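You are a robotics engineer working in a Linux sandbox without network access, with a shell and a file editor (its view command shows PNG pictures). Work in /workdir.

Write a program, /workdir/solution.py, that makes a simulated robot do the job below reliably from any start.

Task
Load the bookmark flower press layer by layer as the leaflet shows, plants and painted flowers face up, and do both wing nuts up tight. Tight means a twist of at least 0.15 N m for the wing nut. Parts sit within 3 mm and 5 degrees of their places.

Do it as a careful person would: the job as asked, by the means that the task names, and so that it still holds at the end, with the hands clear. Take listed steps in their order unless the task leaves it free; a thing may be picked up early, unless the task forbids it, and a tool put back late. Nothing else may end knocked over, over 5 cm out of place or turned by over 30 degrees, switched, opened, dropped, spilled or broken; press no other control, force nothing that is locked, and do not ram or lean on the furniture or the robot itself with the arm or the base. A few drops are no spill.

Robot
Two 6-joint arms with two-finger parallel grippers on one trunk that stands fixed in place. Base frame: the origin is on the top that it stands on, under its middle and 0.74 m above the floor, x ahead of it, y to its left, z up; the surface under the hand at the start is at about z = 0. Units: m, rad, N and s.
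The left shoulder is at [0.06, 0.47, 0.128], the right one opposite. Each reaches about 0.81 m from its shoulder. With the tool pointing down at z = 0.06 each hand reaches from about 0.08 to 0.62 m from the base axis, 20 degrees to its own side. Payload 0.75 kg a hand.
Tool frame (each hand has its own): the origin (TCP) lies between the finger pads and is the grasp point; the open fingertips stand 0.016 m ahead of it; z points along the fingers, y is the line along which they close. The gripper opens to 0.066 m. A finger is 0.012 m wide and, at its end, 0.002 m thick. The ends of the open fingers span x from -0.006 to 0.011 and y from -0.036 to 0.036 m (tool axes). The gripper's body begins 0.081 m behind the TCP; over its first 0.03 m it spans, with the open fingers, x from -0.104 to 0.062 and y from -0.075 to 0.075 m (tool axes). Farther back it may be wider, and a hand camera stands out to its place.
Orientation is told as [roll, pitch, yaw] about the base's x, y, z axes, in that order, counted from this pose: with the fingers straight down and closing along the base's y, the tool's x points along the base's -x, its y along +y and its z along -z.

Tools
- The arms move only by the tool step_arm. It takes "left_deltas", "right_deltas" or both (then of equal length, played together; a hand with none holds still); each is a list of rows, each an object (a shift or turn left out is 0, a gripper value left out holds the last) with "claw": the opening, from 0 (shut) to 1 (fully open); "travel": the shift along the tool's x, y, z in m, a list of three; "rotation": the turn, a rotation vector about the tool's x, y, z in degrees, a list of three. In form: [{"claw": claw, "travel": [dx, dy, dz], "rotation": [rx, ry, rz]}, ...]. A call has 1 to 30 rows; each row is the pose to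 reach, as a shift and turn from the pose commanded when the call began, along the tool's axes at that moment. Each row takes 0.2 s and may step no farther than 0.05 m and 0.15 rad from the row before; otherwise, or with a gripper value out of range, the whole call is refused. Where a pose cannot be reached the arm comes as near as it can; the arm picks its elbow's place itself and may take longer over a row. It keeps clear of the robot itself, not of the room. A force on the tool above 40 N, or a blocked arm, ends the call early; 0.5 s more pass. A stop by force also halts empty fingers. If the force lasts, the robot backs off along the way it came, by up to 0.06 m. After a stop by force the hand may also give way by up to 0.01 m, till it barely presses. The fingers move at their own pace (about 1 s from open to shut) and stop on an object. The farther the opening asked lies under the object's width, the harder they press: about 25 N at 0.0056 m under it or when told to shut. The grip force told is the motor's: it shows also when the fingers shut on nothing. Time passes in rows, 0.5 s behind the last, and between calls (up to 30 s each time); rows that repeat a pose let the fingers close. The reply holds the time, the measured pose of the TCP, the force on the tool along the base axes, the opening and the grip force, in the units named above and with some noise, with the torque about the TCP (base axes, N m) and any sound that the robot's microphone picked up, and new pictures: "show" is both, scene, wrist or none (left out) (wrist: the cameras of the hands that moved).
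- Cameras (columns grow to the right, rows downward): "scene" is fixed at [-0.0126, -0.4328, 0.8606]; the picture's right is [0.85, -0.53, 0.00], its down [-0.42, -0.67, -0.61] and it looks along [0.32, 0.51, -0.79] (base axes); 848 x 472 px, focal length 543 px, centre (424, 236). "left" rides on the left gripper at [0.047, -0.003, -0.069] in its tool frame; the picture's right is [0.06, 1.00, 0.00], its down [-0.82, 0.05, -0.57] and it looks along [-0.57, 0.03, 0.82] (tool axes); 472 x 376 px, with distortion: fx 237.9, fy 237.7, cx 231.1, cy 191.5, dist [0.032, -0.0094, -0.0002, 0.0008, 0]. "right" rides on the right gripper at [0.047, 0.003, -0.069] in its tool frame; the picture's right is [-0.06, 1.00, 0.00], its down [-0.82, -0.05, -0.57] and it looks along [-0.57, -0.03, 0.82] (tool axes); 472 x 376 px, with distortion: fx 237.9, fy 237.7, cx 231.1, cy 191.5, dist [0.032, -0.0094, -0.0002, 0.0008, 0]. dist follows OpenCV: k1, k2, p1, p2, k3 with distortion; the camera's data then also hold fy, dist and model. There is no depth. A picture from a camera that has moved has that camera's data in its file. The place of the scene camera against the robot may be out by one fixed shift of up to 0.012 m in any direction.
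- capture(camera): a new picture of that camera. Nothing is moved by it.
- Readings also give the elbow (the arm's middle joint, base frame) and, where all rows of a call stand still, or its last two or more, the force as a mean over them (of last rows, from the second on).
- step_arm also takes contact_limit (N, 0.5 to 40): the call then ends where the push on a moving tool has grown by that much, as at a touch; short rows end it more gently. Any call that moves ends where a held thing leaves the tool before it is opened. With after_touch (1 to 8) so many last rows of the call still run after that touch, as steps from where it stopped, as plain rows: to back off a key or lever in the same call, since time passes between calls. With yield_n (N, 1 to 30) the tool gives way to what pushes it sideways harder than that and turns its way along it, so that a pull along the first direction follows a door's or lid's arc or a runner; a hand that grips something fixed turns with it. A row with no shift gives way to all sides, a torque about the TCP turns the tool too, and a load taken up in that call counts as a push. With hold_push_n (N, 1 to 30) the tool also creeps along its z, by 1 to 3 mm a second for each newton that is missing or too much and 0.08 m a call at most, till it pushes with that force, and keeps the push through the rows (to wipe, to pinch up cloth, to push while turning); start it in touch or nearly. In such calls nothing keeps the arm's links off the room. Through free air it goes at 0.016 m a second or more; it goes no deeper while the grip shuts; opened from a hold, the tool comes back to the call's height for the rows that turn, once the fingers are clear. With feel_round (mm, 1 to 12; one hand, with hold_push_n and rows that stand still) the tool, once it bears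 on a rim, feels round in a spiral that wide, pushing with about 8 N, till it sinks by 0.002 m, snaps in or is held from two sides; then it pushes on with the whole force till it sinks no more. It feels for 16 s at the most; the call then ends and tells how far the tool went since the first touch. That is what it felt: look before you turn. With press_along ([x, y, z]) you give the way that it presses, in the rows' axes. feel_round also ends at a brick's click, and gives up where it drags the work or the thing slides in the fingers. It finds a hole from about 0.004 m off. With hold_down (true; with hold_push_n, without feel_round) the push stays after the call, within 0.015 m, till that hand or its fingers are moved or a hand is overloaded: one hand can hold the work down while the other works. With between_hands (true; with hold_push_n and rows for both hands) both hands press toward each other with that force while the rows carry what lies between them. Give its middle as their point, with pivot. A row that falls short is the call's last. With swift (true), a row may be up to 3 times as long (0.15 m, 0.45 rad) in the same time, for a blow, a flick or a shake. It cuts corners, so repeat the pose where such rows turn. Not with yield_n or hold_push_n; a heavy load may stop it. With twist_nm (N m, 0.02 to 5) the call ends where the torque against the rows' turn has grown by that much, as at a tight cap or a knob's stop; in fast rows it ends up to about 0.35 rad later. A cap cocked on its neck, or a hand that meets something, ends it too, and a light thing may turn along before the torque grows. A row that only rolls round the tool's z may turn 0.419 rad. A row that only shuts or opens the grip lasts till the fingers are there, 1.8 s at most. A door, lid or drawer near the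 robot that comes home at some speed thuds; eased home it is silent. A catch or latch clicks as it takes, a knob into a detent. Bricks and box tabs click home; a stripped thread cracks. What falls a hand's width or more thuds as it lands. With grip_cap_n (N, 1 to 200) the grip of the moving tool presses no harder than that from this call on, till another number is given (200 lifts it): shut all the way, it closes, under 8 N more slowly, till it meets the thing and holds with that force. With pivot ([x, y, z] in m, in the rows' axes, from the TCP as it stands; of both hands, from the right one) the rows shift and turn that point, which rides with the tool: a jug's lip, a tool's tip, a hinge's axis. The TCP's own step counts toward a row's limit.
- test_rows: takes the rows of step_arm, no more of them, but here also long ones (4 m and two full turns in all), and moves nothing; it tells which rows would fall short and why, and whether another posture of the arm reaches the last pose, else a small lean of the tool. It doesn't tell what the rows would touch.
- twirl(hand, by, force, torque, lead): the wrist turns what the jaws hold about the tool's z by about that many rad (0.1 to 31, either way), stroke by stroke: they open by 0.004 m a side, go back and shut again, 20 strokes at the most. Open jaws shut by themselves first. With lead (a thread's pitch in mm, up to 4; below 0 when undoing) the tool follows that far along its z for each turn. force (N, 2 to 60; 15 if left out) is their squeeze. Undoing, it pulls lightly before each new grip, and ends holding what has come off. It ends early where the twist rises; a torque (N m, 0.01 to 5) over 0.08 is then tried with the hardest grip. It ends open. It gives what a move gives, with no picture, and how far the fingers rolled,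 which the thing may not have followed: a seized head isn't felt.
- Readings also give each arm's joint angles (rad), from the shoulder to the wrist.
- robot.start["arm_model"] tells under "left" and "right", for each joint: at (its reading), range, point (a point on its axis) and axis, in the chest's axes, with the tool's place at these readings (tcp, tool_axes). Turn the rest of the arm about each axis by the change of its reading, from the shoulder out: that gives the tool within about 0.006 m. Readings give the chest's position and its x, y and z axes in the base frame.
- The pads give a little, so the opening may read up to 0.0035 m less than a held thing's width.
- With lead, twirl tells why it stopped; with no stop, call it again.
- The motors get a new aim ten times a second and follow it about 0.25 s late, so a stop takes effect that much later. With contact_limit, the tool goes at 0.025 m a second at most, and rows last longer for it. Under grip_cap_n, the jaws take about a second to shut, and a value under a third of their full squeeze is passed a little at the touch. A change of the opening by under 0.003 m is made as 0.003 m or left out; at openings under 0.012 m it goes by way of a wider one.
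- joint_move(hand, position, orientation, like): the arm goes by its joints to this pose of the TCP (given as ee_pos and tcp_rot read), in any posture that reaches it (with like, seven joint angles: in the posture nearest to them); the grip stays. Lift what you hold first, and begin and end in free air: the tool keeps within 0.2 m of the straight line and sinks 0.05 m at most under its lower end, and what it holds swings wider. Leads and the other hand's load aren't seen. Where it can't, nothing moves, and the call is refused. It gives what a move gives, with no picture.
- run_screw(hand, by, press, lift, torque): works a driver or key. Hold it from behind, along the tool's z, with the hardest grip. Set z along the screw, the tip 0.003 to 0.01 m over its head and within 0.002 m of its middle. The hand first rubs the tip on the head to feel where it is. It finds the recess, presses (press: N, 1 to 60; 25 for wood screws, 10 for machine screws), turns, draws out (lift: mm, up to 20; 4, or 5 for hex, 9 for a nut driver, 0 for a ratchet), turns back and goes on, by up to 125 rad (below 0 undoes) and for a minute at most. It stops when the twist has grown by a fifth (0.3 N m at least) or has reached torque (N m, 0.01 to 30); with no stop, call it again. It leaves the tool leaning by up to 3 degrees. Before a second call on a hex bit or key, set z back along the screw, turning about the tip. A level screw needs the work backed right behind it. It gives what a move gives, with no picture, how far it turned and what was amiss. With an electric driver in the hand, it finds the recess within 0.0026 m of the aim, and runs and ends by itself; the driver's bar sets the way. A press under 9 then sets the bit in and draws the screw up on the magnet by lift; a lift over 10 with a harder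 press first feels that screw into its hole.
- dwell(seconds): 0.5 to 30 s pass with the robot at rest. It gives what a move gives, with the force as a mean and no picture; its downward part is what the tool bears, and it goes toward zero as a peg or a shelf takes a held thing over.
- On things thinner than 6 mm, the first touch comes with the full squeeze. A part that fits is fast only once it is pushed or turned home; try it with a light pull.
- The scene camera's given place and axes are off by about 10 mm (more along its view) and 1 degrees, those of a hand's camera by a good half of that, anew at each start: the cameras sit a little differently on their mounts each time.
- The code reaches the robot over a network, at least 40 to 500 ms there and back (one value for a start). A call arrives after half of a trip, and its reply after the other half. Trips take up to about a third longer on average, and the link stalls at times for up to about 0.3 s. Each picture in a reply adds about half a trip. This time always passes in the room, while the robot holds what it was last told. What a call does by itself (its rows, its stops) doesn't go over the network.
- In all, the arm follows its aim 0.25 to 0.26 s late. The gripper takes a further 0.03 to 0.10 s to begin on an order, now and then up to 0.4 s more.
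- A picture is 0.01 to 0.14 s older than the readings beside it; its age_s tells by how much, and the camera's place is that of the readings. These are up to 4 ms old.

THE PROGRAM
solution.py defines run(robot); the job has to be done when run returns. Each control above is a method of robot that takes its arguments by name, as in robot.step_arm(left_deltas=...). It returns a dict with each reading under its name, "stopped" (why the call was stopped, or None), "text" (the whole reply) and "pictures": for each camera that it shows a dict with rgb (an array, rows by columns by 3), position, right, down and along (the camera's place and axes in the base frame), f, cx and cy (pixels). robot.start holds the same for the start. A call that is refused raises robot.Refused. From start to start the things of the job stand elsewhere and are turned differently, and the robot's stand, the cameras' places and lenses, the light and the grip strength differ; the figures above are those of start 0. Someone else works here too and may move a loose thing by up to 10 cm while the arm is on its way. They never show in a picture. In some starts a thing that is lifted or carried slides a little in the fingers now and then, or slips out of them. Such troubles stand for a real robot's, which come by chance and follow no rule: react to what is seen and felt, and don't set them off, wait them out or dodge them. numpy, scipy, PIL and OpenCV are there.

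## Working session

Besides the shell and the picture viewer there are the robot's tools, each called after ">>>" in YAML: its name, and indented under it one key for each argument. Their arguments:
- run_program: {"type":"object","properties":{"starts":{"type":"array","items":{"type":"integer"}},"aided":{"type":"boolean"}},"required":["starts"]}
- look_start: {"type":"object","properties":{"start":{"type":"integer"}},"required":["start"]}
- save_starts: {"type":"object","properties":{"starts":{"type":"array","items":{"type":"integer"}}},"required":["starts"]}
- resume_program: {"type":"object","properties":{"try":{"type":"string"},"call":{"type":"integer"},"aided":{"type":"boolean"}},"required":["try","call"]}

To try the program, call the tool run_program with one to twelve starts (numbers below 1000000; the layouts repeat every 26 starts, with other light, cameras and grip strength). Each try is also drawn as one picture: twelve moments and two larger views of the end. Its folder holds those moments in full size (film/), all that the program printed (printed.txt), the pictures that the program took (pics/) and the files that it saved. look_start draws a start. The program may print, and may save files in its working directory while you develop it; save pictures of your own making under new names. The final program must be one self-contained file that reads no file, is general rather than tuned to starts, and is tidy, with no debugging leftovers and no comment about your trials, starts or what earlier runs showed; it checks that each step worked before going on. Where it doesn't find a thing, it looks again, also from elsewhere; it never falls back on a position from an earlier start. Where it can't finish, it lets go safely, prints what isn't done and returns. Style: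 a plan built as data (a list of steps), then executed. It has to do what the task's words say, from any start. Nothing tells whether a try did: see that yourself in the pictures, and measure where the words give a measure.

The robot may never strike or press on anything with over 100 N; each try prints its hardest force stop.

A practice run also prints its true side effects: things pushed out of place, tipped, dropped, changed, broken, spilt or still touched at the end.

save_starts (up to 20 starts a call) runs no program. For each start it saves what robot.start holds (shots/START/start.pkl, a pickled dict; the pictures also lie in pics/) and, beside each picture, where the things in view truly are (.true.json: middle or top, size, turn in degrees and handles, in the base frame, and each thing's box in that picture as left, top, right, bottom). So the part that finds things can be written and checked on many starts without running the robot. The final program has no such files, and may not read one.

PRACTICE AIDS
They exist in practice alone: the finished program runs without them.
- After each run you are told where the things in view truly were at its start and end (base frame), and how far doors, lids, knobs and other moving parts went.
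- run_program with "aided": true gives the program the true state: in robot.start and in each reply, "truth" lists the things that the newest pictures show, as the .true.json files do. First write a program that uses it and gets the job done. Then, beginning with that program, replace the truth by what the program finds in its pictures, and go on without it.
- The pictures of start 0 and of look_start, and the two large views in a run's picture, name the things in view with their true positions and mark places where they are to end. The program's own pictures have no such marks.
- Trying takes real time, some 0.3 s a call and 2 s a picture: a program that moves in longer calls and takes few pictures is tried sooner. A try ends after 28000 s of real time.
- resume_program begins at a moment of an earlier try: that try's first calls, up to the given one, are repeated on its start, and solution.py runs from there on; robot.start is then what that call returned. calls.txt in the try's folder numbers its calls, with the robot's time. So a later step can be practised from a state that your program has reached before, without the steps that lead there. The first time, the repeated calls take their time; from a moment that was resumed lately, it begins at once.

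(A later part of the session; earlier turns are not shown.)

```bash
cd /workdir && cat src/h_arm.py
```

```text
# ---------------------------------------------------------------- the arms

class Trouble(Exception):
    """A step did not work out; the message says how."""


TRAVEL_HEIGHT = 0.108


def tool_at(origin, heading, lean=0.0):
    """A tool pose with the fingers down and its camera looking toward heading; lean tips the fingers that way."""
    return frame(turn([0, 0, heading]) @ turn([0, -lean, 0]) @ TOOL_DOWN, origin)


class Arm:
    """One arm, moved in the mat's frame.

    Every picture of the grid refines a filter over the arm's place against the mat, the offsets of its
    joints and the seat of its camera, so that the readings give the true pose between pictures.
    """

    DRAG = np.array([0.003, 0.012, 0.005, 0.002, 0.003, 0.004])
    SCATTER = np.array([0.001, 0.002, 0.0015, 0.0025, 0.003, 0.002])
    SAG = np.array([0.0, -0.017, -0.007, 0.0, 0.0, 0.0])

    def __init__(self, rig, hand):
        start = rig.robot.start
        self.rig, self.hand = rig, hand
        self.side = 1 if hand == 'left' else -1
        self.chain = Chain(start['arm_model'][hand], frame(np.array(start['chest axes']).T, start['chest position']))
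        self.place = np.eye(4)
        self.offsets = np.zeros(6)
        self.mount = None
        self.cover = None
        self.tint = np.ones(3)
        self.sag = self.SAG.copy()
        self.adrift = False
        self.doubts = 0
        self.read(start)
        pose, _, axes = self.chain.links(self.joints)
        self.clockwise = np.sign(axes[5] @ pose[:3, 2])
        self.aim = self.joints + self.sag
        self.looked_from = self.joints

    def read(self, reply):
        self.told = frame(Rotation.from_euler('xyz', reply[self.hand + '_tcp_rot']).as_matrix() @ TOOL_DOWN,
                          reply[self.hand + '_ee_pos'])
        rough = np.array(reply[self.hand + '_joint angles'])[Chain.JOINTS]
        fine = self.chain.solve(self.told, rough)
        self.joints = fine if fine is not None and np.abs(fine - rough).max() < 0.012 else rough
        self.gap = reply[self.hand + '_finger_gap']
        self.force = np.array(reply[self.hand + '_contact_force'])
        self.twist = -float(self.told[:3, 2] @ reply[self.hand + '_torque'])

    def pose_at(self, joints):
        return self.place @ self.chain.forward(joints + self.offsets)

    @property
    def pose(self):
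        return self.pose_at(self.joints)

    def joints_for(self, target, near=None):
        """The readings at which the tool truly is at target; None where it can't be."""
        local = inverse(self.place) @ target
        if near is None:
            out = local[:2, 3] - self.chain.points[0, :2]
            swing = np.arctan2(out[1], out[0]) * self.chain.axes[0, 2]
            near = np.array([swing, 0.2, 1.5, 0.0, 1.4, 0.0])
        joints = self.chain.solve(local, near + self.offsets)
        return None if joints is None else joints - self.offsets

    def slack(self, target):
        """How far (rad) the joints stay from their ends and from a stretched elbow at target."""
        joints = self.joints_for(target)
        if joints is None:
            return -1.0
        joints[5] = wrap(joints[5])
        room = np.minimum(joints - self.chain.limits[:, 0], self.chain.limits[:, 1] - joints)
        return float(min(room.min(), joints[2] - 0.35, joints[4] - 0.25, 1.9 - abs(joints[3])))

    def hull(self, target, gap):
        """Points over the fingers, the gripper and the forearm with the tool at target."""
        points = apply(target, np.vstack([finger_points(gap), BODY]))
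        joints = self.joints_for(target)
        if joints is None:
            return points
        elbow, wrist = apply(self.place, self.chain.links(joints + self.offsets)[1][[2, 4]])
        forearm = np.linspace(elbow, wrist, 10)[:, None] + 0.035 * np.vstack([np.eye(3), -np.eye(3)])
        return np.vstack([points, forearm.reshape(-1, 3)])

    # ------------------------------------------------------------ seeing

    def picture(self, reply=None):
        if reply is None:
            reply = self.rig.call('capture', camera=self.hand)
        return View(reply['pictures'][self.hand], self.tint)

    def calibrate(self, reply, least):
        """Seats the camera by the fingertips and the arm by at least so many grid points; tells whether it could."""
        self.tint = colour_cast(reply['pictures'][self.hand])
        view = self.picture(reply)
        mount, mount_cover, share = fit_mount([(view, self.gap)], inverse(self.told) @ view.told)
        if share < 0.7:
            return False
        hide_fingers(view, mount, self.gap)
        camera = Grid(view).first_fix(self.told @ mount, least)
        if camera is None:
            return False
        place = camera @ inverse(self.told @ mount)
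        self.mount, self.offsets, self.doubts = mount, np.zeros(6), 0
        self.place = flat_frame(0, 0, 0, yaw_of(place))
        self.place[:2, 3] = camera[:2, 3] - (self.place @ self.told @ mount)[:2, 3]
        self.cover = np.diag(np.square([0.03, 0.03, 0.002, 0.005, 0.005, 0.06,
                                        0.025, 0.015, 0.015, 0.035, 0.03, 0.05] + [0.0] * 6))
        self.cover[12:, 12:] = mount_cover
        self._absorb(camera, np.diag(np.square([0.002] * 3 + [0.005] * 3)))
        return True

    def _changed(self, change):
        return nudged(self.place, change[:6]), self.offsets + change[6:12], nudged(self.mount, change[12:])

    def _camera(self):
        """Where the filter puts the camera, and how that depends on the filter's state."""
        camera = self.pose @ self.mount
        columns = []
        for change in 1e-5 * np.eye(18):
            place, offsets, mount = self._changed(change)
            columns.append(difference(place @ self.chain.forward(self.joints + offsets) @ mount, camera) / 1e-5)
        return camera, np.array(columns).T

    def _absorb(self, seen, noise):
        cover = self.cover
        change = np.zeros(18)
        for _ in range(3):
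            camera, slope = self._camera()
            gain = cover @ slope.T @ np.linalg.inv(slope @ cover @ slope.T + noise)
            step = gain @ (difference(seen, camera) + slope @ change) - change
            self.place, self.offsets, self.mount = self._changed(step)
            change += step
        self.cover = (np.eye(18) - gain @ slope) @ cover

    @property
    def lost(self):
        """Whether the grid has shown far from where it was expected, twice running."""
        return self.doubts > 1

    def look(self, reply=None):
        """A new picture, with the camera's true pose."""
        view = self.picture(reply)
        hide_fingers(view, self.mount, self.gap)
        drift = 0.0004 + 0.001 * min(np.abs(self.joints - self.looked_from).max(), 1.0)
        self.looked_from = self.joints
        self.cover[6:12, 6:12] += drift ** 2 * np.eye(6)
        guess, slope = self._camera()
        doubt = slope @ self.cover @ slope.T
        seen, cover, count = Grid(view).locate(guess, 2 * np.sqrt(np.diag(doubt)) + ([0.003] * 3 + [0.012] * 3))
        noise = 0.5 * cover + np.diag(np.square([0.0001] * 3 + [0.0005] * 3))
        surprise = difference(seen, guess)
        odd = surprise @ np.linalg.solve(doubt + noise, surprise)
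        if count >= 150:
            self.doubts = self.doubts + 1 if np.linalg.norm(surprise[:3]) > 0.022 else 0
        if self.lost:
            raise Trouble(f'the {self.hand} arm is not where its readings put it')
        if count >= 150 and not self.doubts:
            if odd > 30:
                self.cover[6:12, 6:12] += drift ** 2 * min(odd / 6, 100) * np.eye(6)
            self._absorb(seen, noise)
        view.pose = self.pose @ self.mount
        view.tool = self.pose
        trace('look', self.hand, 'n', count, 'surprise', surprise * 1e3, 'odd %.0f' % odd, 'tool', view.tool[:3, 3] * 1e3, view=view)
        return view

    # ------------------------------------------------------------ moving

    def spaced(self, aims):
        """The aims, with more put between those that lie too far apart for one row."""
        rows = [self.aim]
        for aim in aims:
            step = difference(self.chain.forward(aim), self.chain.forward(rows[-1]))
            most = 0.415 if np.array_equal(aim[:5], rows[-1][:5]) else 0.145
            count = int(max(np.linalg.norm(step[:3]) / 0.048, np.linalg.norm(step[3:]) / most)) + 1
            rows += list(np.linspace(rows[-1], aim, count + 1)[1:])
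        return rows[1:]

    def send(self, aims, claw=None, claw_from=0, show=False, **options):
        """Plays rows of joint aims; raises Trouble where the arm is stopped or falls short."""
        aims, reply = self.spaced(aims), None
        for first in range(0, len(aims), 30):
            origin = inverse(self.chain.forward(self.aim))
            rows = []
            for number, aim in enumerate(aims[first:first + 30], first):
                step = origin @ self.chain.forward(aim)
                rows.append({'travel': step[:3, 3].tolist(), 'rotation': np.degrees(turn_of(step)).tolist()})
                if claw is not None and number >= claw_from:
                    rows[-1]['claw'] = float(np.clip(claw / FULL_GAP, 0.0, 1.0))
            last = first + 30 >= len(aims)
            reply = self.rig.call('step_arm', show='wrist' if show and last else 'none',
                                  **{self.hand + '_deltas': rows}, **options)
            self.aim = aims[first:first + 30][-1]
            trace_joints(self, rows)
            short = [reply[key] for key in reply if 'out of reach' in key]
            if reply['stopped'] or short:
                for arm in self.rig.arms.values() if reply['stopped'] else [self]:
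                    arm.aim, arm.adrift = arm.joints.copy(), True
                raise Trouble(f"the {self.hand} arm stopped: {reply['stopped'] or short[0]}")
        return reply

    def path(self, targets, pace):
        """Readings along straight lines through the targets, a row apart."""
        joints, pose, rows = self.joints, self.pose, []
        for target in targets:
            goal = self.joints_for(target)
            if goal is not None:
                goal[5] = wrap(goal[5])
            if goal is None or abs(goal[5]) > self.chain.limits[5, 1] - 0.02:
                raise Trouble(f'the {self.hand} arm cannot reach {np.round(target[:3, 3], 3)}')
            swept = [self.pose_at(joints + (goal - joints) * k / 8) for k in range(9)]
            turned = max(np.linalg.norm(difference(a, b)[3:]) for a, b in zip(swept, swept[1:])) * 8
            count = int(np.ceil(max(np.linalg.norm(target[:3, 3] - pose[:3, 3]) / pace, turned / 0.115, 1)))
            for share in np.arange(1, count + 1) / count:
                between = joints + (goal - joints) * share
                on_line = frame(self.pose_at(between)[:3, :3], pose[:3, 3] + (target - pose)[:3, 3] * share)
                exact = self.joints_for(on_line, between)
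                rows.append(between if exact is None else exact)
            joints, pose = goal, target
        return rows

    def follow(self, rows, hold=1, **options):
        """Leads the joints through these readings, with their friction made up for."""
        before, aims = self.joints, []
        reached, way = before, np.zeros(6)
        for joints in rows:
            moving = np.abs(joints - reached) > 0.5 * self.SCATTER
            way = np.where(moving, np.sign(joints - reached), way)
            reached = np.where(moving, joints, reached)
            aims.append(reached + self.sag + way * self.DRAG)
        reply = self.send(aims + aims[-1:] * hold, **options)
        self.learn_sag(way, (self.joints - before) * way > 2 * self.SCATTER, 0.4)
        return reply

    def learn_sag(self, way, slid, rate):
        """Joints that have just slid show how far off their aim they balance."""
        self.sag += rate * slid * np.clip(self.aim - self.joints - way * self.DRAG - self.sag, -0.01, 0.01)

    def go(self, *targets, pace=0.035, **options):
        return self.follow(self.path(targets, pace), **options)

    def rise(self, height, **options):
        """Lifts the tool straight up till its point is at this height."""
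        if self.pose[2, 3] < height - 0.004:
            self.go(raised(self.pose, height), **options)

    def over_to(self, target, look=True, **options):
        """Goes to a pose by way of free air, and looks there."""
        if self.adrift:
            self.rise(TRAVEL_HEIGHT + 0.01, pace=0.015)
            self.reset_to(self.chain.forward(self.joints + self.SAG))
        height = max(TRAVEL_HEIGHT, min(target[2, 3], self.pose[2, 3]))
        way = difference(target, self.pose)
        aside = np.linalg.norm(way[:2]) >= 0.015 or np.linalg.norm(way[3:]) >= 0.2
        stops = [raised(pose, height) for pose in (self.pose, target) if aside and pose[2, 3] < height - 0.004]
        return (self.go_and_look if look else self.go)(*stops, target, **options)

    def go_and_look(self, *targets, **options):
        return self.look(self.go(*targets, show=True, hold=2, **options))

    def grip(self, gap, **options):
        """Sets the fingers, with the joints aimed where they balance."""
        return self.send([self.joints + self.sag] * 3, claw=gap, claw_from=1, **options)

    @property
    def roll(self):
        """The last joint's angle, counted clockwise as seen from behind the tool."""
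        return self.clockwise * self.joints[5]

    def roll_to(self, roll, pace, hold=2, **options):
        """Turns the last joint alone; the fingers, if they are to be set, go first."""
        goal = np.r_[self.aim[:5], self.clockwise * roll]
        rows = np.linspace(self.aim, goal, int(np.ceil(abs(goal[5] - self.aim[5]) / pace)) + 1)
        return self.send(list(rows[0 if 'claw' in options else 1:]) + [goal] * hold, **options)

    def swivel(self, angle, about, pace, **options):
        """Turns the tool clockwise round an axis that lies this far along its x."""
        axis, aims = self.pose @ frame(None, (about, 0, 0)), []
        for step in np.linspace(0, angle, int(np.ceil(abs(angle) / pace)) + 1)[1:]:
            near = self.joints + np.r_[np.zeros(5), self.clockwise * step]
            joints = self.joints_for(axis @ flat_frame(0, 0, 0, step) @ frame(None, (-about, 0, 0)), near)
            aims.append(self.aim + (near if joints is None else joints) - self.joints)
        return self.send(aims + aims[-1:], **options)

    def bear_down(self, lead):
        """Aims the joints where they balance, but the shoulder this far (rad) beyond, to press lightly."""
        self.send([self.joints + self.sag + [0, lead, 0, 0, 0, 0]])

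    def sunk(self, joints, points, height):
        """The joints with the shoulder alone turned till the points are at this mean height."""
        joints = joints.copy()
        for _ in range(2):
            here, lower = (apply(self.pose_at(joints + [0, step, 0, 0, 0, 0]), points)[:, 2].mean()
                           for step in (0, 1e-3))
            joints[1] += 1e-3 * (height - here) / (lower - here)
        return joints

    def misfit(self, joints, target, points, limits, above):
        """The errors of points riding with the tool, and of its lean and height, each over its limit."""
        wanted = apply(target, points)
        height = apply(self.pose_at(joints), points)[:, 2].mean() - wanted[:, 2].mean()
        if above:
            joints = self.sunk(joints, points, wanted[:, 2].mean())
        pose = self.pose_at(joints)
        errors = (apply(pose, points) - wanted) / [limits[0], limits[0], limits[1]]
        hover = (height - above) / (0.55 * above) if above else 0.0
        return errors, np.r_[difference(pose, target)[3:] / limits[2], hover]

    def dip(self, points, height, tries=3):
        """Lowers the points to a height by the shoulder alone, so that no other joint can slip them aside."""
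        for extra in 0.001 * np.arange(tries):
            start = self.joints
            goal = self.sunk(start, points, height - extra)
            self.follow([start + (goal - start) * share for share in (0.25, 0.5, 0.75, 1.0)])
            if apply(self.pose, points)[:, 2].mean() < height + 0.0008:
                return

    def settle(self, target, points=((0, 0, TIP),), limits=(0.0006, 0.0015, 0.03), above=0.0, tries=24):
        """Nudges the sticky joints till the points are within the limits (sideways, in height, lean).

        With above, the tool stays about that far over the target, placed so that a dip will bring it there.
        """
        boost, asked = np.zeros(6), np.zeros(6)
        for attempt in range(tries + 1):
            errors, lean = self.misfit(self.joints, target, points, limits, above)
            worst = max(np.linalg.norm(errors[:, :2], axis=1).max(), np.abs(errors[:, 2]).max(), np.abs(lean).max())
            near = worst <= 1.0 + 0.07 * max(0, attempt - 6)
            if near or attempt == tries:
                trace('settle', attempt, 'worst %.2f' % worst)
                return near
            error = np.r_[errors.ravel(), lean]
            slope = np.array([np.concatenate(self.misfit(self.joints + step, target, points, limits, above), None)
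                              - error for step in 1e-5 * np.eye(6)]).T / 1e-5
            best, change = np.inf, None
            for chosen in map(np.array, itertools.product((False, True), repeat=6)):
                if chosen.any():
                    step = np.linalg.lstsq(slope[:, chosen], -error, rcond=None)[0]
                    cost = np.sum((error + slope[:, chosen] @ step) ** 2)
                    cost += np.sum((slope * self.SCATTER)[:, chosen] ** 2)
                    if cost < best:
                        best, change = cost, np.zeros(6)
                        change[chosen] = step
            way, before = np.sign(change), self.joints
            boost = np.where(way == asked, np.minimum(boost, 0.012), 0.0)
            aim = before + change + self.sag + way * (self.DRAG + boost)
            self.send([(self.aim + aim) / 2, aim])
            moved = (self.joints - before) * way
            boost = np.where(moved < 0.4 * np.abs(change), boost + 0.8 * self.SCATTER + 0.3 * np.abs(change), 0.0)
            asked = way
            self.learn_sag(way, moved > self.SCATTER, 0.3)

    def reset_to(self, told):
        """Goes by the joints to a pose as the readings give it, after which the aim is known exactly."""
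        angles = Rotation.from_matrix(told[:3, :3] @ TOOL_DOWN).as_euler('xyz')
        like = self.chain.solve(told, self.joints)
        self.adrift = False
        self.rig.call('joint_move', hand=self.hand, position=told[:3, 3].tolist(), orientation=angles.tolist(),
                      like=np.insert(self.joints if like is None else like, 2, 0.0).tolist())
        aim, self.sag = self.chain.solve(told, self.joints), self.SAG.copy()
        self.aim = self.joints + self.sag if aim is None else aim


class Rig:
    """The robot with both its arms."""

    def __init__(self, robot):
        self.robot = robot
        self.arms = {hand: Arm(self, hand) for hand in ('left', 'right')}

    def call(self, control, **arguments):
        try:
            reply = getattr(self.robot, control)(**arguments)
        except self.robot.Refused as refusal:
            raise Trouble(f'{control} was refused: {refusal}') from refusal
        for arm in self.arms.values():
            if arm.hand + '_ee_pos' in reply:
                arm.read(reply)
        record(control, arguments, reply)
        return reply
```

```bash
cd /workdir && sed -n 1,300p src/m_job.py
```

```text
# ---------------------------------------------------------------- the workplace

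class Grasp:
    """A way to take a part: by which arm, with the tool where, and how wide the fingers open and close.

    Without a width, the part may come to sit in the fingers anyhow. Grounded fingertips touch what it lies on.
    """

    def __init__(self, arm, tool, part_pose, width, opening, cost=0.0, grounded=False):
        self.arm, self.tool, self.width, self.opening = arm, tool, width, opening
        self.cost, self.grounded = cost, grounded
        self.held = inverse(tool) @ part_pose

    @property
    def holds(self):
        return abs(self.arm.gap - self.width + 0.001) < 0.0035 if self.width else self.arm.gap > 0.0015


class Bench:
    """What is known of the things on the table, and looking for them."""

    FIRST_LOOKS = [((0.24, 0.27, 0.22), -0.3), ((0.3, 0.24, 0.25), -0.4), ((0.24, 0.33, 0.2), -0.15)]
    BEARING_LOOKS = [((-0.13, 0.22, 0.22), -0.3), ((-0.13, 0.27, 0.2), -0.2), ((-0.08, 0.2, 0.25), -0.4)]
    SEARCH_LOOKS = [((-0.04, 0.13, 0.17), -1.57, -0.1), ((-0.13, 0.27, 0.22), 0.0, -0.3),
                    ((-0.19, 0.12, 0.2), -1.57, -0.35), ((-0.17, 0.1, 0.2), 0.0, -0.3),
                    ((-0.01, 0.33, 0.2), -1.57, -0.2), ((0.05, 0.12, 0.2), -1.57, -0.3),
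                    ((-0.17, 0.3, 0.2), -1.57, -0.3), ((-0.02, 0.24, 0.22), 0.0, -0.3)]

    def __init__(self, robot):
        self.rig = Rig(robot)
        self.arms = list(self.rig.arms.values())
        self.parts = []
        self.press = None
        self.stack = []
        self.washers = set()
        self.nuts = {}
        self.busy = set()
        self.carried = self.brought = None
        self.missed = []
        self.retrying = False

    @property
    def stack_top(self):
        return BASE_TOP + sum(SHAPES[kind].height for kind in self.stack)

    @property
    def top_layer(self):
        return self.stack[-1] if self.stack else 'base'

    def bolt(self, end):
        """The tip of the bolt at the left (1) or right (-1) end of the press."""
        return apply(self.press, [end * HOLE_SPAN / 2, 0, BOLT_TOP - BASE_TOP])

    def own_arm(self, end):
        return next(arm for arm in self.arms if arm.side == end)

    def find_mat(self):
        """Tells each arm roughly where the mat lies, from places that are given by the readings alone."""
        for arm in sorted(self.arms, key=lambda a: -a.side * a.told[1, 3]):
            for (x, y, z), lean in self.FIRST_LOOKS:
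                arm.reset_to(tool_at((x, y * arm.side, z), 0.0, lean))
                if arm.calibrate(self.rig.call('capture', camera=arm.hand), 200):
                    break
            else:
                raise Trouble(f'the {arm.hand} camera does not make out the mat')

    def take_bearings(self, arm):
        """Seats an arm afresh, from a place where its camera sees much of the mat's grid and rim."""
        for (x, y, z), lean in self.BEARING_LOOKS:
            reply = arm.over_to(tool_at((x, y * arm.side, z), 0.0, lean), look=False, show=True, hold=2, claw=FULL_GAP)
            if arm.calibrate(reply, 600):
                break
        self.note(arm.look(reply))

    # ------------------------------------------------------------ sharing the space

    def rest(self, arm):
        arm.over_to(tool_at((-0.08, 0.36 * arm.side, 0.19), 0.0), look=False)
        self.busy.discard(arm)

    def use(self, arm):
        """Sends the other arm out of the way."""
        for other in self.arms:
            if other is not arm and (other in self.busy or abs(other.pose[1, 3]) < 0.33):
                self.rest(other)
        self.busy.add(arm)

    def press_block(self):
        """The base with what lies on it, but for the last two millimetres, which things on it may reach down to."""
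        return Block(self.press, (*-BASE.half, -BASE_TOP), (*BASE.half, self.stack_top - BASE_TOP - 0.002))

    def over_press(self, points, margin):
        return (np.abs(apply(inverse(self.press), points)[..., :2]) < BASE.half + margin).all(-1)

    def headroom(self, points):
        """How far the points stay over the table, the mat and the press."""
        floor = np.where(on_mat(points, 0.002), MAT_TOP, 0.0)
        if self.press is not None:
            floor[self.over_press(points, 0.001)] = self.stack_top
        return float((points[:, 2] - floor).min())

    def blocks(self, arm, without=None):
        """The things to keep clear of."""
        blocks = [LEAFLET, Block(arm.place, (-0.047, -0.047, 0), (0.047, 0.047, 0.06)),
                  Block(arm.place, (-0.022, -0.022, 0), (0.022, 0.022, 1.0))]
        if self.press is not None and without != 'press':
            blocks.append(self.press_block())
            for end in (-1, 1):
                top = np.array([0.017, 0.017, 0.015] if end in self.nuts else [0.004, 0.004, 0.001])
                blocks.append(Block(frame(None, self.bolt(end)), (*-top[:2], -BOLT_TOP), top))
        return blocks + [Block(part.pose, *part.shape.box) for part in self.parts if part is not without]

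    def clearance(self, arm, tool, gap, without=None):
        points = arm.hull(tool, gap)
        return min(block.distance(points) for block in self.blocks(arm, without))

    def strain(self, arm, tool, gap, without=None):
        """What it costs to have the tool at a pose: nothing in easy reach and in the clear, endless if impossible."""
        slack = arm.slack(tool)
        if slack < 0.08:
            return np.inf
        room = min(self.clearance(arm, tool, gap, without), apply(tool, BODY)[:, 2].min() - RAIL_TOP)
        return 3 * max(0.0, 0.4 - slack) + 150 * max(0.0, 0.005 - room) if room > 0.001 else np.inf

    def misgivings(self, tool):
        """What it costs to try a grasp like one that has missed."""
        return sum(1.0 for pose in self.missed if (np.abs(difference(tool, pose)) < [0.008] * 3 + [0.15] * 3).all())

    # ------------------------------------------------------------ keeping track of things

    def loose(self, part):
        """Whether a sighting is of a loose part, not of the leaflet, the press or something on its bolts."""
        place, eye = part.pose[:3, 3], part.view.pose[:3, 3]
        if LEAFLET.distance(np.linspace(place, eye, 60)) < 0.005 or np.linalg.norm(place - eye) > 0.42:
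            return False
        if self.press is None:
            return True
        sight = np.linspace(2 * place - eye, eye, 400)
        if part.shape in (WASHER, NUT):
            taken = self.washers if part.shape is WASHER else self.nuts
            seats = [np.r_[self.bolt(end)[:2], self.stack_top + 0.004] for end in taken]
        else:
            square = abs(wrap(yaw_of(part.pose) - yaw_of(self.press), np.pi)) < 0.1 and place[2] < BOLT_TOP - 0.002
            seats = [np.r_[self.press[:2, 3], self.stack_top]] * int(square)
        if any(np.linalg.norm(sight - seat, axis=1).min() < 0.009 for seat in seats):
            return False
        return self.press_block().distance(np.linspace(part.middle, eye, 60)) > 0

    def without_nuts(self, view):
        """The picture with the nuts that are on their bolts blotted out."""
        view = view.copy()
        for nut in self.nuts.values():
            NUT.hide(view, nut.pose, 5)
        return view

    def note(self, view, kind=None):
        """Takes in the parts that a picture shows, in place of what was known of those spots."""
        view = self.without_nuts(view)
        if kind == 'wing nut':
            finders = [find_nuts]
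        elif kind == 'washer':
            finders = [find_leaning_washers if self.retrying else find_washers]
        else:
            finders = [find_leaning_slabs if self.retrying else find_slabs, find_washers]
        seen = [part for finder in finders for part in finder(view, (MAT_TOP + RAIL_TOP) / 2)]
        if self.press is None:
            self.press = next(find_presses(view, self.top_layer, self.stack_top), None)
        elif self.retrying:
            seen += [part for finder in finders for part in finder(view, BOARD_TOP)
                     if self.over_press(part.middle, 0.02)]
        seen = distinct([part for part in seen if self.loose(part)])
        self.parts = seen + [old for old in self.parts if self.loose(old) and
                             all(np.linalg.norm((old.middle - new.middle)[:2]) > 0.015 for new in seen)]
        trace('noted', [(p.kind, np.round(p.pose[:3, 3] * 1e3).tolist()) for p in seen])
        return seen

    def search(self, found, what):
        """Looks round with both hands till found() holds."""
        for (x, y, z), heading, lean in self.SEARCH_LOOKS:
            for arm in sorted(self.arms, key=lambda a: a not in self.busy):
                target = tool_at((x, y * arm.side, z), heading * arm.side, lean)
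                if found():
                    return
                if arm.slack(target) > 0.1 and self.clearance(arm, target, FULL_GAP) > 0.01:
                    self.use(arm)
                    self.note(arm.over_to(target, claw=FULL_GAP), what)
        if not found():
            raise Trouble(f'no {what} is to be seen')

    def known(self, kind):
        self.search(lambda: any(part.kind == kind for part in self.parts), kind)
        return [part for part in self.parts if part.kind == kind]

    def find_press(self):
        self.search(lambda: self.press is not None, 'press')

    def see_press(self, view):
        """Measures the press anew by its top layer and its bolts; tells whether it was made out."""
        view = self.without_nuts(view)
        shape = THREADED_BOARD if self.washers else SHAPES[self.top_layer]
        known = raised(self.press, self.stack_top)
        top, top_share, _ = fit_outline([view], shape, known, ON_MAT * [0.5, 0.5, 1, 1, 1, 0.4], (8, 4, 2))
        if top_share < 0.6:
            wider = fit_outline([view], shape, known, ON_MAT, (24, 16, 8, 4, 2))
            top, top_share = max((top, top_share), wider[:2], key=lambda fit: fit[1])
        guess = flat_frame(*top[:2, 3], BASE_TOP, yaw_of(top))
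        stayed = np.abs(apply(guess, BASE.holes) - apply(self.press, BASE.holes)).max() < 0.003
        near, far = (3, 2, 1.5, 1.5), (7, 5, 3, 2, 1.5, 1.5)
        starts = [(guess, near), (guess, far)] + [(self.press, near)] * int(stayed)
        bolts, spread = Bolts(self.stack_top, self.washers), ON_MAT * [0.12, 0.12, 1, 1, 1, 0.12]
        fits = [fit_outline([view], bolts, start, spread, reaches) for start, reaches in starts]
        press, share, _ = max(fits, key=lambda fit: fit[1])
        trace('press', top[:2, 3] * 1e3, '%.2f' % top_share, press[:2, 3] * 1e3, '%.2f %.2f' % (np.degrees(yaw_of(press)), share), ['%.2f' % fit[1] for fit in fits])
        if top_share < 0.4 or (share < 0.4 and not stayed and not self.nuts):
            return False
        self.press = press if share >= 0.4 else guess if self.nuts else self.press
        for end, nut in self.nuts.items():
            nut.pose = frame(nut.pose[:3, :3], np.r_[self.bolt(end)[:2], nut.pose[2, 3]])
        return True

    def look_at_press(self, end=0):
        """A picture of the press from nearby, in which it is made out; searches where it has gone."""
        for attempt in range(6):
            self.find_press()
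            sides = [end] if end else [-1, 1]
            looks = [(arm, tool_at(self.press[:3, 3] * [1, 1, 0] + [0, 0.045 * side, 0.14 + 0.01 * attempt],
                                   -side * heading, -0.15))
                     for side in sides for arm in self.arms for heading in ((1.57, 0.8), (0.8, 0.0))[attempt % 2]]
            arm, tool = min(looks, key=lambda look: self.strain(*look, FULL_GAP) + 0.1 * (look[0] not in self.busy))
            self.use(arm)
            view = arm.over_to(tool, claw=FULL_GAP)
            if self.see_press(view):
                return view
            if attempt % 2:
                self.press = None
                self.note(view)
        raise Trouble('the press is not to be made out')

    def take_stock(self, kind, end):
        """After a mishap: forgets where the loose parts lay, and gives a new picture of the press."""
        self.parts = []
        view = self.look_at_press(end)
        self.note(view, kind)
        return view


# ---------------------------------------------------------------- layers and washers

class Loader(Bench):
    """Puts the flat parts over the bolts."""

    GRIP = {STRIP: 12, BOARD: 25, WASHER: 25}
    ENTRY = 0.005

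    def seat(self, arm, shape, end, bottom):
        """The pose of a flat part over the bolts, with its underside at this height."""
        if shape is not WASHER:
            return raised(self.press, bottom + shape.height) @ flat_frame(0, 0, 0, (arm.side > 0) * np.pi)
        return flat_frame(*self.bolt(end)[:2], bottom + shape.height, -arm.side * np.pi / 4)

    def grasps(self, part, end):
        """The ways to take a flat part that let an arm both fetch it and put it over the bolts."""
        shape = part.shape
        if shape is WASHER and part.pose[2, 2] < 0.96:
            x, y, z = part.pose[:3, 2]
            uphill = flat_frame(*part.pose[:3, 3], np.arctan2(-y, -x)) @ frame(turn([0, -np.arccos(z), 0]))
            ways = [(uphill, 0.0025, 0.0), (uphill @ flat_frame(0, 0, 0, np.pi), -0.0025, 0.0)]
            depth, opening = 0.003, 0.028
        elif shape is WASHER:
            level = frame(turn(np.cross([0, 0, 1.0], part.pose[:3, 2])), part.pose[:3, 3])
            ways = [(level @ flat_frame(0, 0, 0, yaw), 0.0, 0.1 * abs(yaw))
                    for yaw in np.radians([0, 30, -30, 60, -60, 90, -90])]
            depth, opening = 0.005, 0.03
        else:
            offsets = (0.062, 0.075, 0.03) if shape is STRIP else (0.045, 0.062, 0.03, 0.08)
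            ways = [(part.pose @ flat_frame(0, 0, 0, yaw), offset, 0.15 * rank)
                    for yaw in (0, np.pi) for rank, offset in enumerate(offsets)]
            depth, opening = 0.009, FULL_GAP
        view = part.view.copy()
        shape.hide(view, part.pose, 2)
        for (pose, offset, cost), lean, arm in itertools.product(ways, (0.0, 0.2, 0.35), self.arms):
            tool = pose @ tool_at((-offset, 0, -depth), 0.0, lean) @ frame(None, (-0.003, 0, -TIP))
            tips = apply(tool, finger_points(opening, [0]))
            lift = max(0.0, 0.0008 - self.headroom(tips))
            tool = shifted(tool, [0, 0, lift])
            grasp = Grasp(arm, tool, pose, 2 * shape.half[1], opening, grounded=lift > 0.002)
            low, high = (self.seat(arm, shape, end, z) @ inverse(grasp.held) for z in (self.stack_top, 0.1))
            swing = abs(wrap(yaw_of(low) - yaw_of(tool)))
            cost += lean + 0.1 * (arm not in self.busy) + 0.5 * (arm.side == -end) + max(0.0, swing - 1.2)
            cost += self.misgivings(tool)
            if not self.over_press(pose[:3, 3], 0.0):
                spots = apply(tool, finger_points(opening + 0.002, [0]))[:, :2]
                cost += 1 + 4 * sum(cluttered(view, np.insert(spots, 2, z, 1)) for z in (pose[2, 3] - 0.003, RAIL_TOP))
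            yield cost, grasp, (tool, shifted(tool, [0, 0, 0.08]), low, high)

    def best_grasp(self, part, options):
        """The cheapest of the options whose poses are in easy reach and clear of other things."""
        best = None
```

```bash
cd /workdir && sed -n 300,500p src/m_job.py
```

```text
        best = None
        for cost, grasp, poses in sorted(options, key=lambda option: option[0]):
            if best is not None and cost >= best.cost:
                break
            slack = 1.0
            for pose in poses:
                slack = min(slack, grasp.arm.slack(pose)) if slack > 0.08 else slack
            room = self.clearance(grasp.arm, grasp.tool, grasp.opening, part) if slack > 0.08 else 0.0
            grasp.cost = cost + 3 * max(0.0, 0.4 - slack) + 150 * max(0.0, 0.005 - room)
            if room > 0.001 and (best is None or grasp.cost < best.cost):
                best = grasp
        return best

    def go_over(self, kind, end):
        """Brings a hand over a part of this kind, checks that it is still there, and gives the grasp for it."""
        for _ in range(8):
            choices = [(self.best_grasp(part, self.grasps(part, end)), part) for part in self.known(kind)]
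            choices = [choice for choice in choices if choice[0] is not None]
            if not choices:
                raise Trouble(f'the {kind} lies where no hand can take it')
            grasp, part = min(choices, key=lambda c: c[0].cost - end * c[1].pose[1, 3])
            arm = grasp.arm
            self.use(arm)
            self.parts.remove(part)
            view = arm.over_to(shifted(grasp.tool, [0, 0, 0.08]), claw=grasp.opening)
            seen = [new for new in self.note(view, kind)
                    if new.kind == kind and np.linalg.norm((new.pose - part.pose)[:3, 3]) < 0.012]
            if seen and seen[0].pose[2, 2] < 0.96:
                seen[0].pose, _ = fit_leaning([part.view, view], part.shape, seen[0].pose)
            grasp = seen and self.best_grasp(seen[0], [o for o in self.grasps(seen[0], end) if o[1].arm is arm])
            if not grasp:
                continue
            pose = grasp.tool @ grasp.held
            closer = arm.over_to(shifted(grasp.tool, [0, 0, 0.024]))
            found, _ = fit_leaning([view, closer], part.shape, pose)
            if angle_between(found[:3, 2], pose[:3, 2]) > 0.2:
                seen[0].pose = found
            elif fit_outline([closer], part.shape, found, ON_MAT, (5, 2))[1] > 0.5:
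                if part.shape is WASHER:
                    found = frame(turn(np.cross(pose[:3, 2], found[:3, 2])) @ pose[:3, :3], found[:3, 3])
                pose = found
                grasp.tool = pose @ inverse(grasp.held)
                trace('grasp', kind, arm.hand, pose[:3, 3] * 1e3, np.degrees(yaw_of(pose)), 'held', grasp.held[:3, 3] * 1e3, 'cost %.2f' % grasp.cost)
                self.parts.remove(seen[0])
                return grasp
        raise Trouble(f'the {kind} is not where it was seen')

    def close_on(self, grasp, force):
        """Lowers the open fingers round a part and shuts them."""
        arm, pose = grasp.arm, grasp.tool @ grasp.held
        tips = finger_points(grasp.opening, [0])[[1, 7]]
        level = apply(grasp.tool, tips)[:, 2].mean()

        def above():
            return apply(arm.pose, tips)[:, 2].mean() - level

        self.missed.append(grasp.tool)
        arm.settle(shifted(grasp.tool, [0, 0, 0.02]), tips, (0.0015, 0.004, 0.04))
        arm.go(shifted(grasp.tool, [0, 0, 0.001]), pace=0.006)
        if above() < 0.006:
            arm.settle(grasp.tool, tips, (0.001, 0.0008, 0.04), tries=6)
        if 0.0012 < above() < 0.006:
            arm.dip(tips, level, 1)
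        if above() > 0.0025:
            raise Trouble('the fingers do not get down round the part')
        if grasp.grounded:
            arm.bear_down(0.028)
        arm.grip(0.0, grip_cap_n=force)
        trace('gripped', arm.gap, 'off', difference(arm.pose, grasp.tool) * 1e3)
        grasp.held = inverse(arm.pose) @ pose
        if not grasp.holds:
            raise Trouble('the fingers did not close on the part')
        self.missed.pop()

    def see_held(self, grasp, shape, view):
        """Measures anew how a part sits in the fingers, since it may have slid."""
        if not grasp.holds:
            raise Trouble('the part has slipped out of the fingers')
        held, share = fit_held(view, shape, grasp.held)
        trace('held', difference(held, grasp.held) * 1e3, '%.2f' % share)
        if share < 0.5:
            if grasp.width:
                raise Trouble('the part in the fingers is not to be made out')
            return 0.0
        moved = np.abs(apply(held, shape.holes) - apply(grasp.held, shape.holes)).max()
        grasp.held = held
        return moved

    def thread(self, grasp, shape, end):
        """Lowers a held part till the bolts are in its holes."""
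        arm = grasp.arm

        def tool(bottom):
            return self.seat(arm, shape, end, bottom) @ inverse(grasp.held)

        for _ in range(6):
            if shape is WASHER and abs(grasp.held[0, 2]) > 0.55:
                raise Trouble('the washer has tipped in the fingers')
            aside = [0, 0, 0.03] if shape is WASHER else [-0.06, 0, 0.012]
            view = arm.over_to(shifted(tool(BOLT_TOP + 0.01), aside))
            self.see_held(grasp, shape, view)
            shape.hide(view, view.tool @ grasp.held)
            if not self.see_press(view):
                raise Trouble('the press is not where it was')
            arm.go(shifted(tool(BOLT_TOP + 0.01), [0, 0, aside[2]]))
            self.see_held(grasp, shape, arm.go_and_look(tool(BOLT_TOP + 0.007), pace=0.008))
            for _ in range(3):
                mouths = apply(grasp.held, shape.mouths())
                arm.settle(tool(BOLT_TOP - 0.001), mouths, (0.0005, 0.0015, 0.035), above=0.005)
                if self.see_held(grasp, shape, arm.look()) < 0.0006:
                    break
            arm.dip(mouths, BOLT_TOP - self.ENTRY, 1 if shape is WASHER else 3)
            self.see_held(grasp, shape, arm.look())
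            errors = apply(arm.pose @ grasp.held, shape.mouths()) - apply(tool(BOLT_TOP) @ grasp.held, shape.mouths())
            trace('entry', errors.ravel() * 1e3, 'pitch %.2f' % grasp.held[0, 2], arm.force)
            if errors[:, 2].max() < -0.0018 and np.linalg.norm(errors[:, :2], axis=1).max() < 0.0045:
                return
            arm.rise(arm.pose[2, 3] + 0.012, pace=0.004)
        raise Trouble('the holes do not go over the bolts')

    def lower(self, grasp, shape):
        """Slides a layer down the bolts till the fingers all but touch the stack."""
        arm = grasp.arm
        entered = self.seat(arm, shape, 0, BOLT_TOP) @ inverse(grasp.held)
        lowest = min(apply(entered, finger_points(grasp.width, [0]))[:, 2].min(), BOLT_TOP)
        final = shifted(entered, [0, 0, self.stack_top + 0.0015 - lowest])
        way = arm.pose[2, 3] - final[2, 3]
        for left in np.linspace(way, 0, int(np.ceil(way / 0.013)) + 1)[1:]:
            arm.go(shifted(final, [0, 0, left]), pace=0.003)
            trace('lower', difference(arm.pose, final) * 1e3, arm.force)

    def push_home(self, end, heading):
        """Strokes down, with a fingertip on each side of the bolt, a washer that hangs on it; gives a new picture."""
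        arm = self.own_arm(end)

        def tool(height):
            return tool_at((*self.bolt(end)[:2], height), heading) @ frame(None, (-0.003, 0, -TIP))

        self.use(arm)
        arm.over_to(tool(BOLT_TOP + 0.015), claw=0.013)
        arm.settle(tool(BOLT_TOP + 0.012), limits=(0.001, 0.003, 0.05), tries=8)
        arm.go(tool(self.stack_top + WASHER.height + 0.001), pace=0.002)
        trace('pushed home', difference(arm.pose, tool(self.stack_top + WASHER.height)) * 1e3, arm.force)
        arm.grip(0.032)
        return arm.go_and_look(tool(TRAVEL_HEIGHT - TIP), pace=0.015)

    def put_back(self, grasp):
        """Lays a held part down where it was taken from."""
        grasp.arm.over_to(shifted(grasp.tool, [0, 0, 0.02]), look=False)
        grasp.arm.go(shifted(grasp.tool, [0, 0, 0.001]), pace=0.004)

    def lies_in_place(self, view, kind, end):
        """Whether a picture shows the part flat on the stack, round the bolts."""
        shape = SHAPES[kind]
        wanted = self.seat(self.arms[0], shape, end, self.stack_top)
        pose, share, _ = fit_outline([view], shape, wanted, ON_MAT * [0.1, 0.1, 1, 1, 1, 0.1], (4, 3, 2, 1.5))
        errors = apply(pose, shape.holes) - apply(wanted, shape.holes)
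        trace('in place?', errors.ravel() * 1e3, '%.2f' % share, shape is WASHER or (slab_kind(view, pose), is_grained(view, pose)))
        if np.abs(errors).max() > 0.0035:
            return False
        if shape is WASHER:
            return share > 0.5
        return share > 0.35 and slab_kind(view, pose) == kind and not (kind == 'card' and is_grained(view, pose))

    def count_in(self, view, kind, end):
        """Counts a part as done if it lies in its place, a washer also after some help; tells whether it does."""
        headings = [np.pi / 4, -np.pi / 4] if kind == 'washer' else []
        while not self.lies_in_place(view, kind, end):
            if not headings or any(self.over_press(part.middle, 0.0) for part in self.note(view, kind)):
                return False
            view = self.push_home(end, headings.pop())
        if kind == 'washer':
            self.washers.add(end)
        else:
            self.stack.append(kind)
        self.see_press(view)
        return True

    def lay(self, kind, end):
        """Puts a layer over both bolts, or a washer over the bolt at this end."""
        if self.retrying and self.count_in(self.take_stock(kind, end), kind, end):
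            return
        shape = SHAPES[kind]
        self.find_press()
        grasp = self.go_over(kind, end)
        arm = grasp.arm
        self.close_on(grasp, self.GRIP[shape])
        self.carried = grasp
        self.see_held(grasp, shape, arm.go_and_look(shifted(arm.pose, [0, 0, 0.025]), pace=0.008))
        self.thread(grasp, shape, end)
        self.carried = None
        if shape is not WASHER:
            self.lower(grasp, shape)
        arm.grip(grasp.opening)
        view = arm.go_and_look(raised(arm.pose, TRAVEL_HEIGHT), pace=0.015)
        if not self.count_in(view, kind, end):
            raise Trouble(f'the {kind} does not lie in its place')
```

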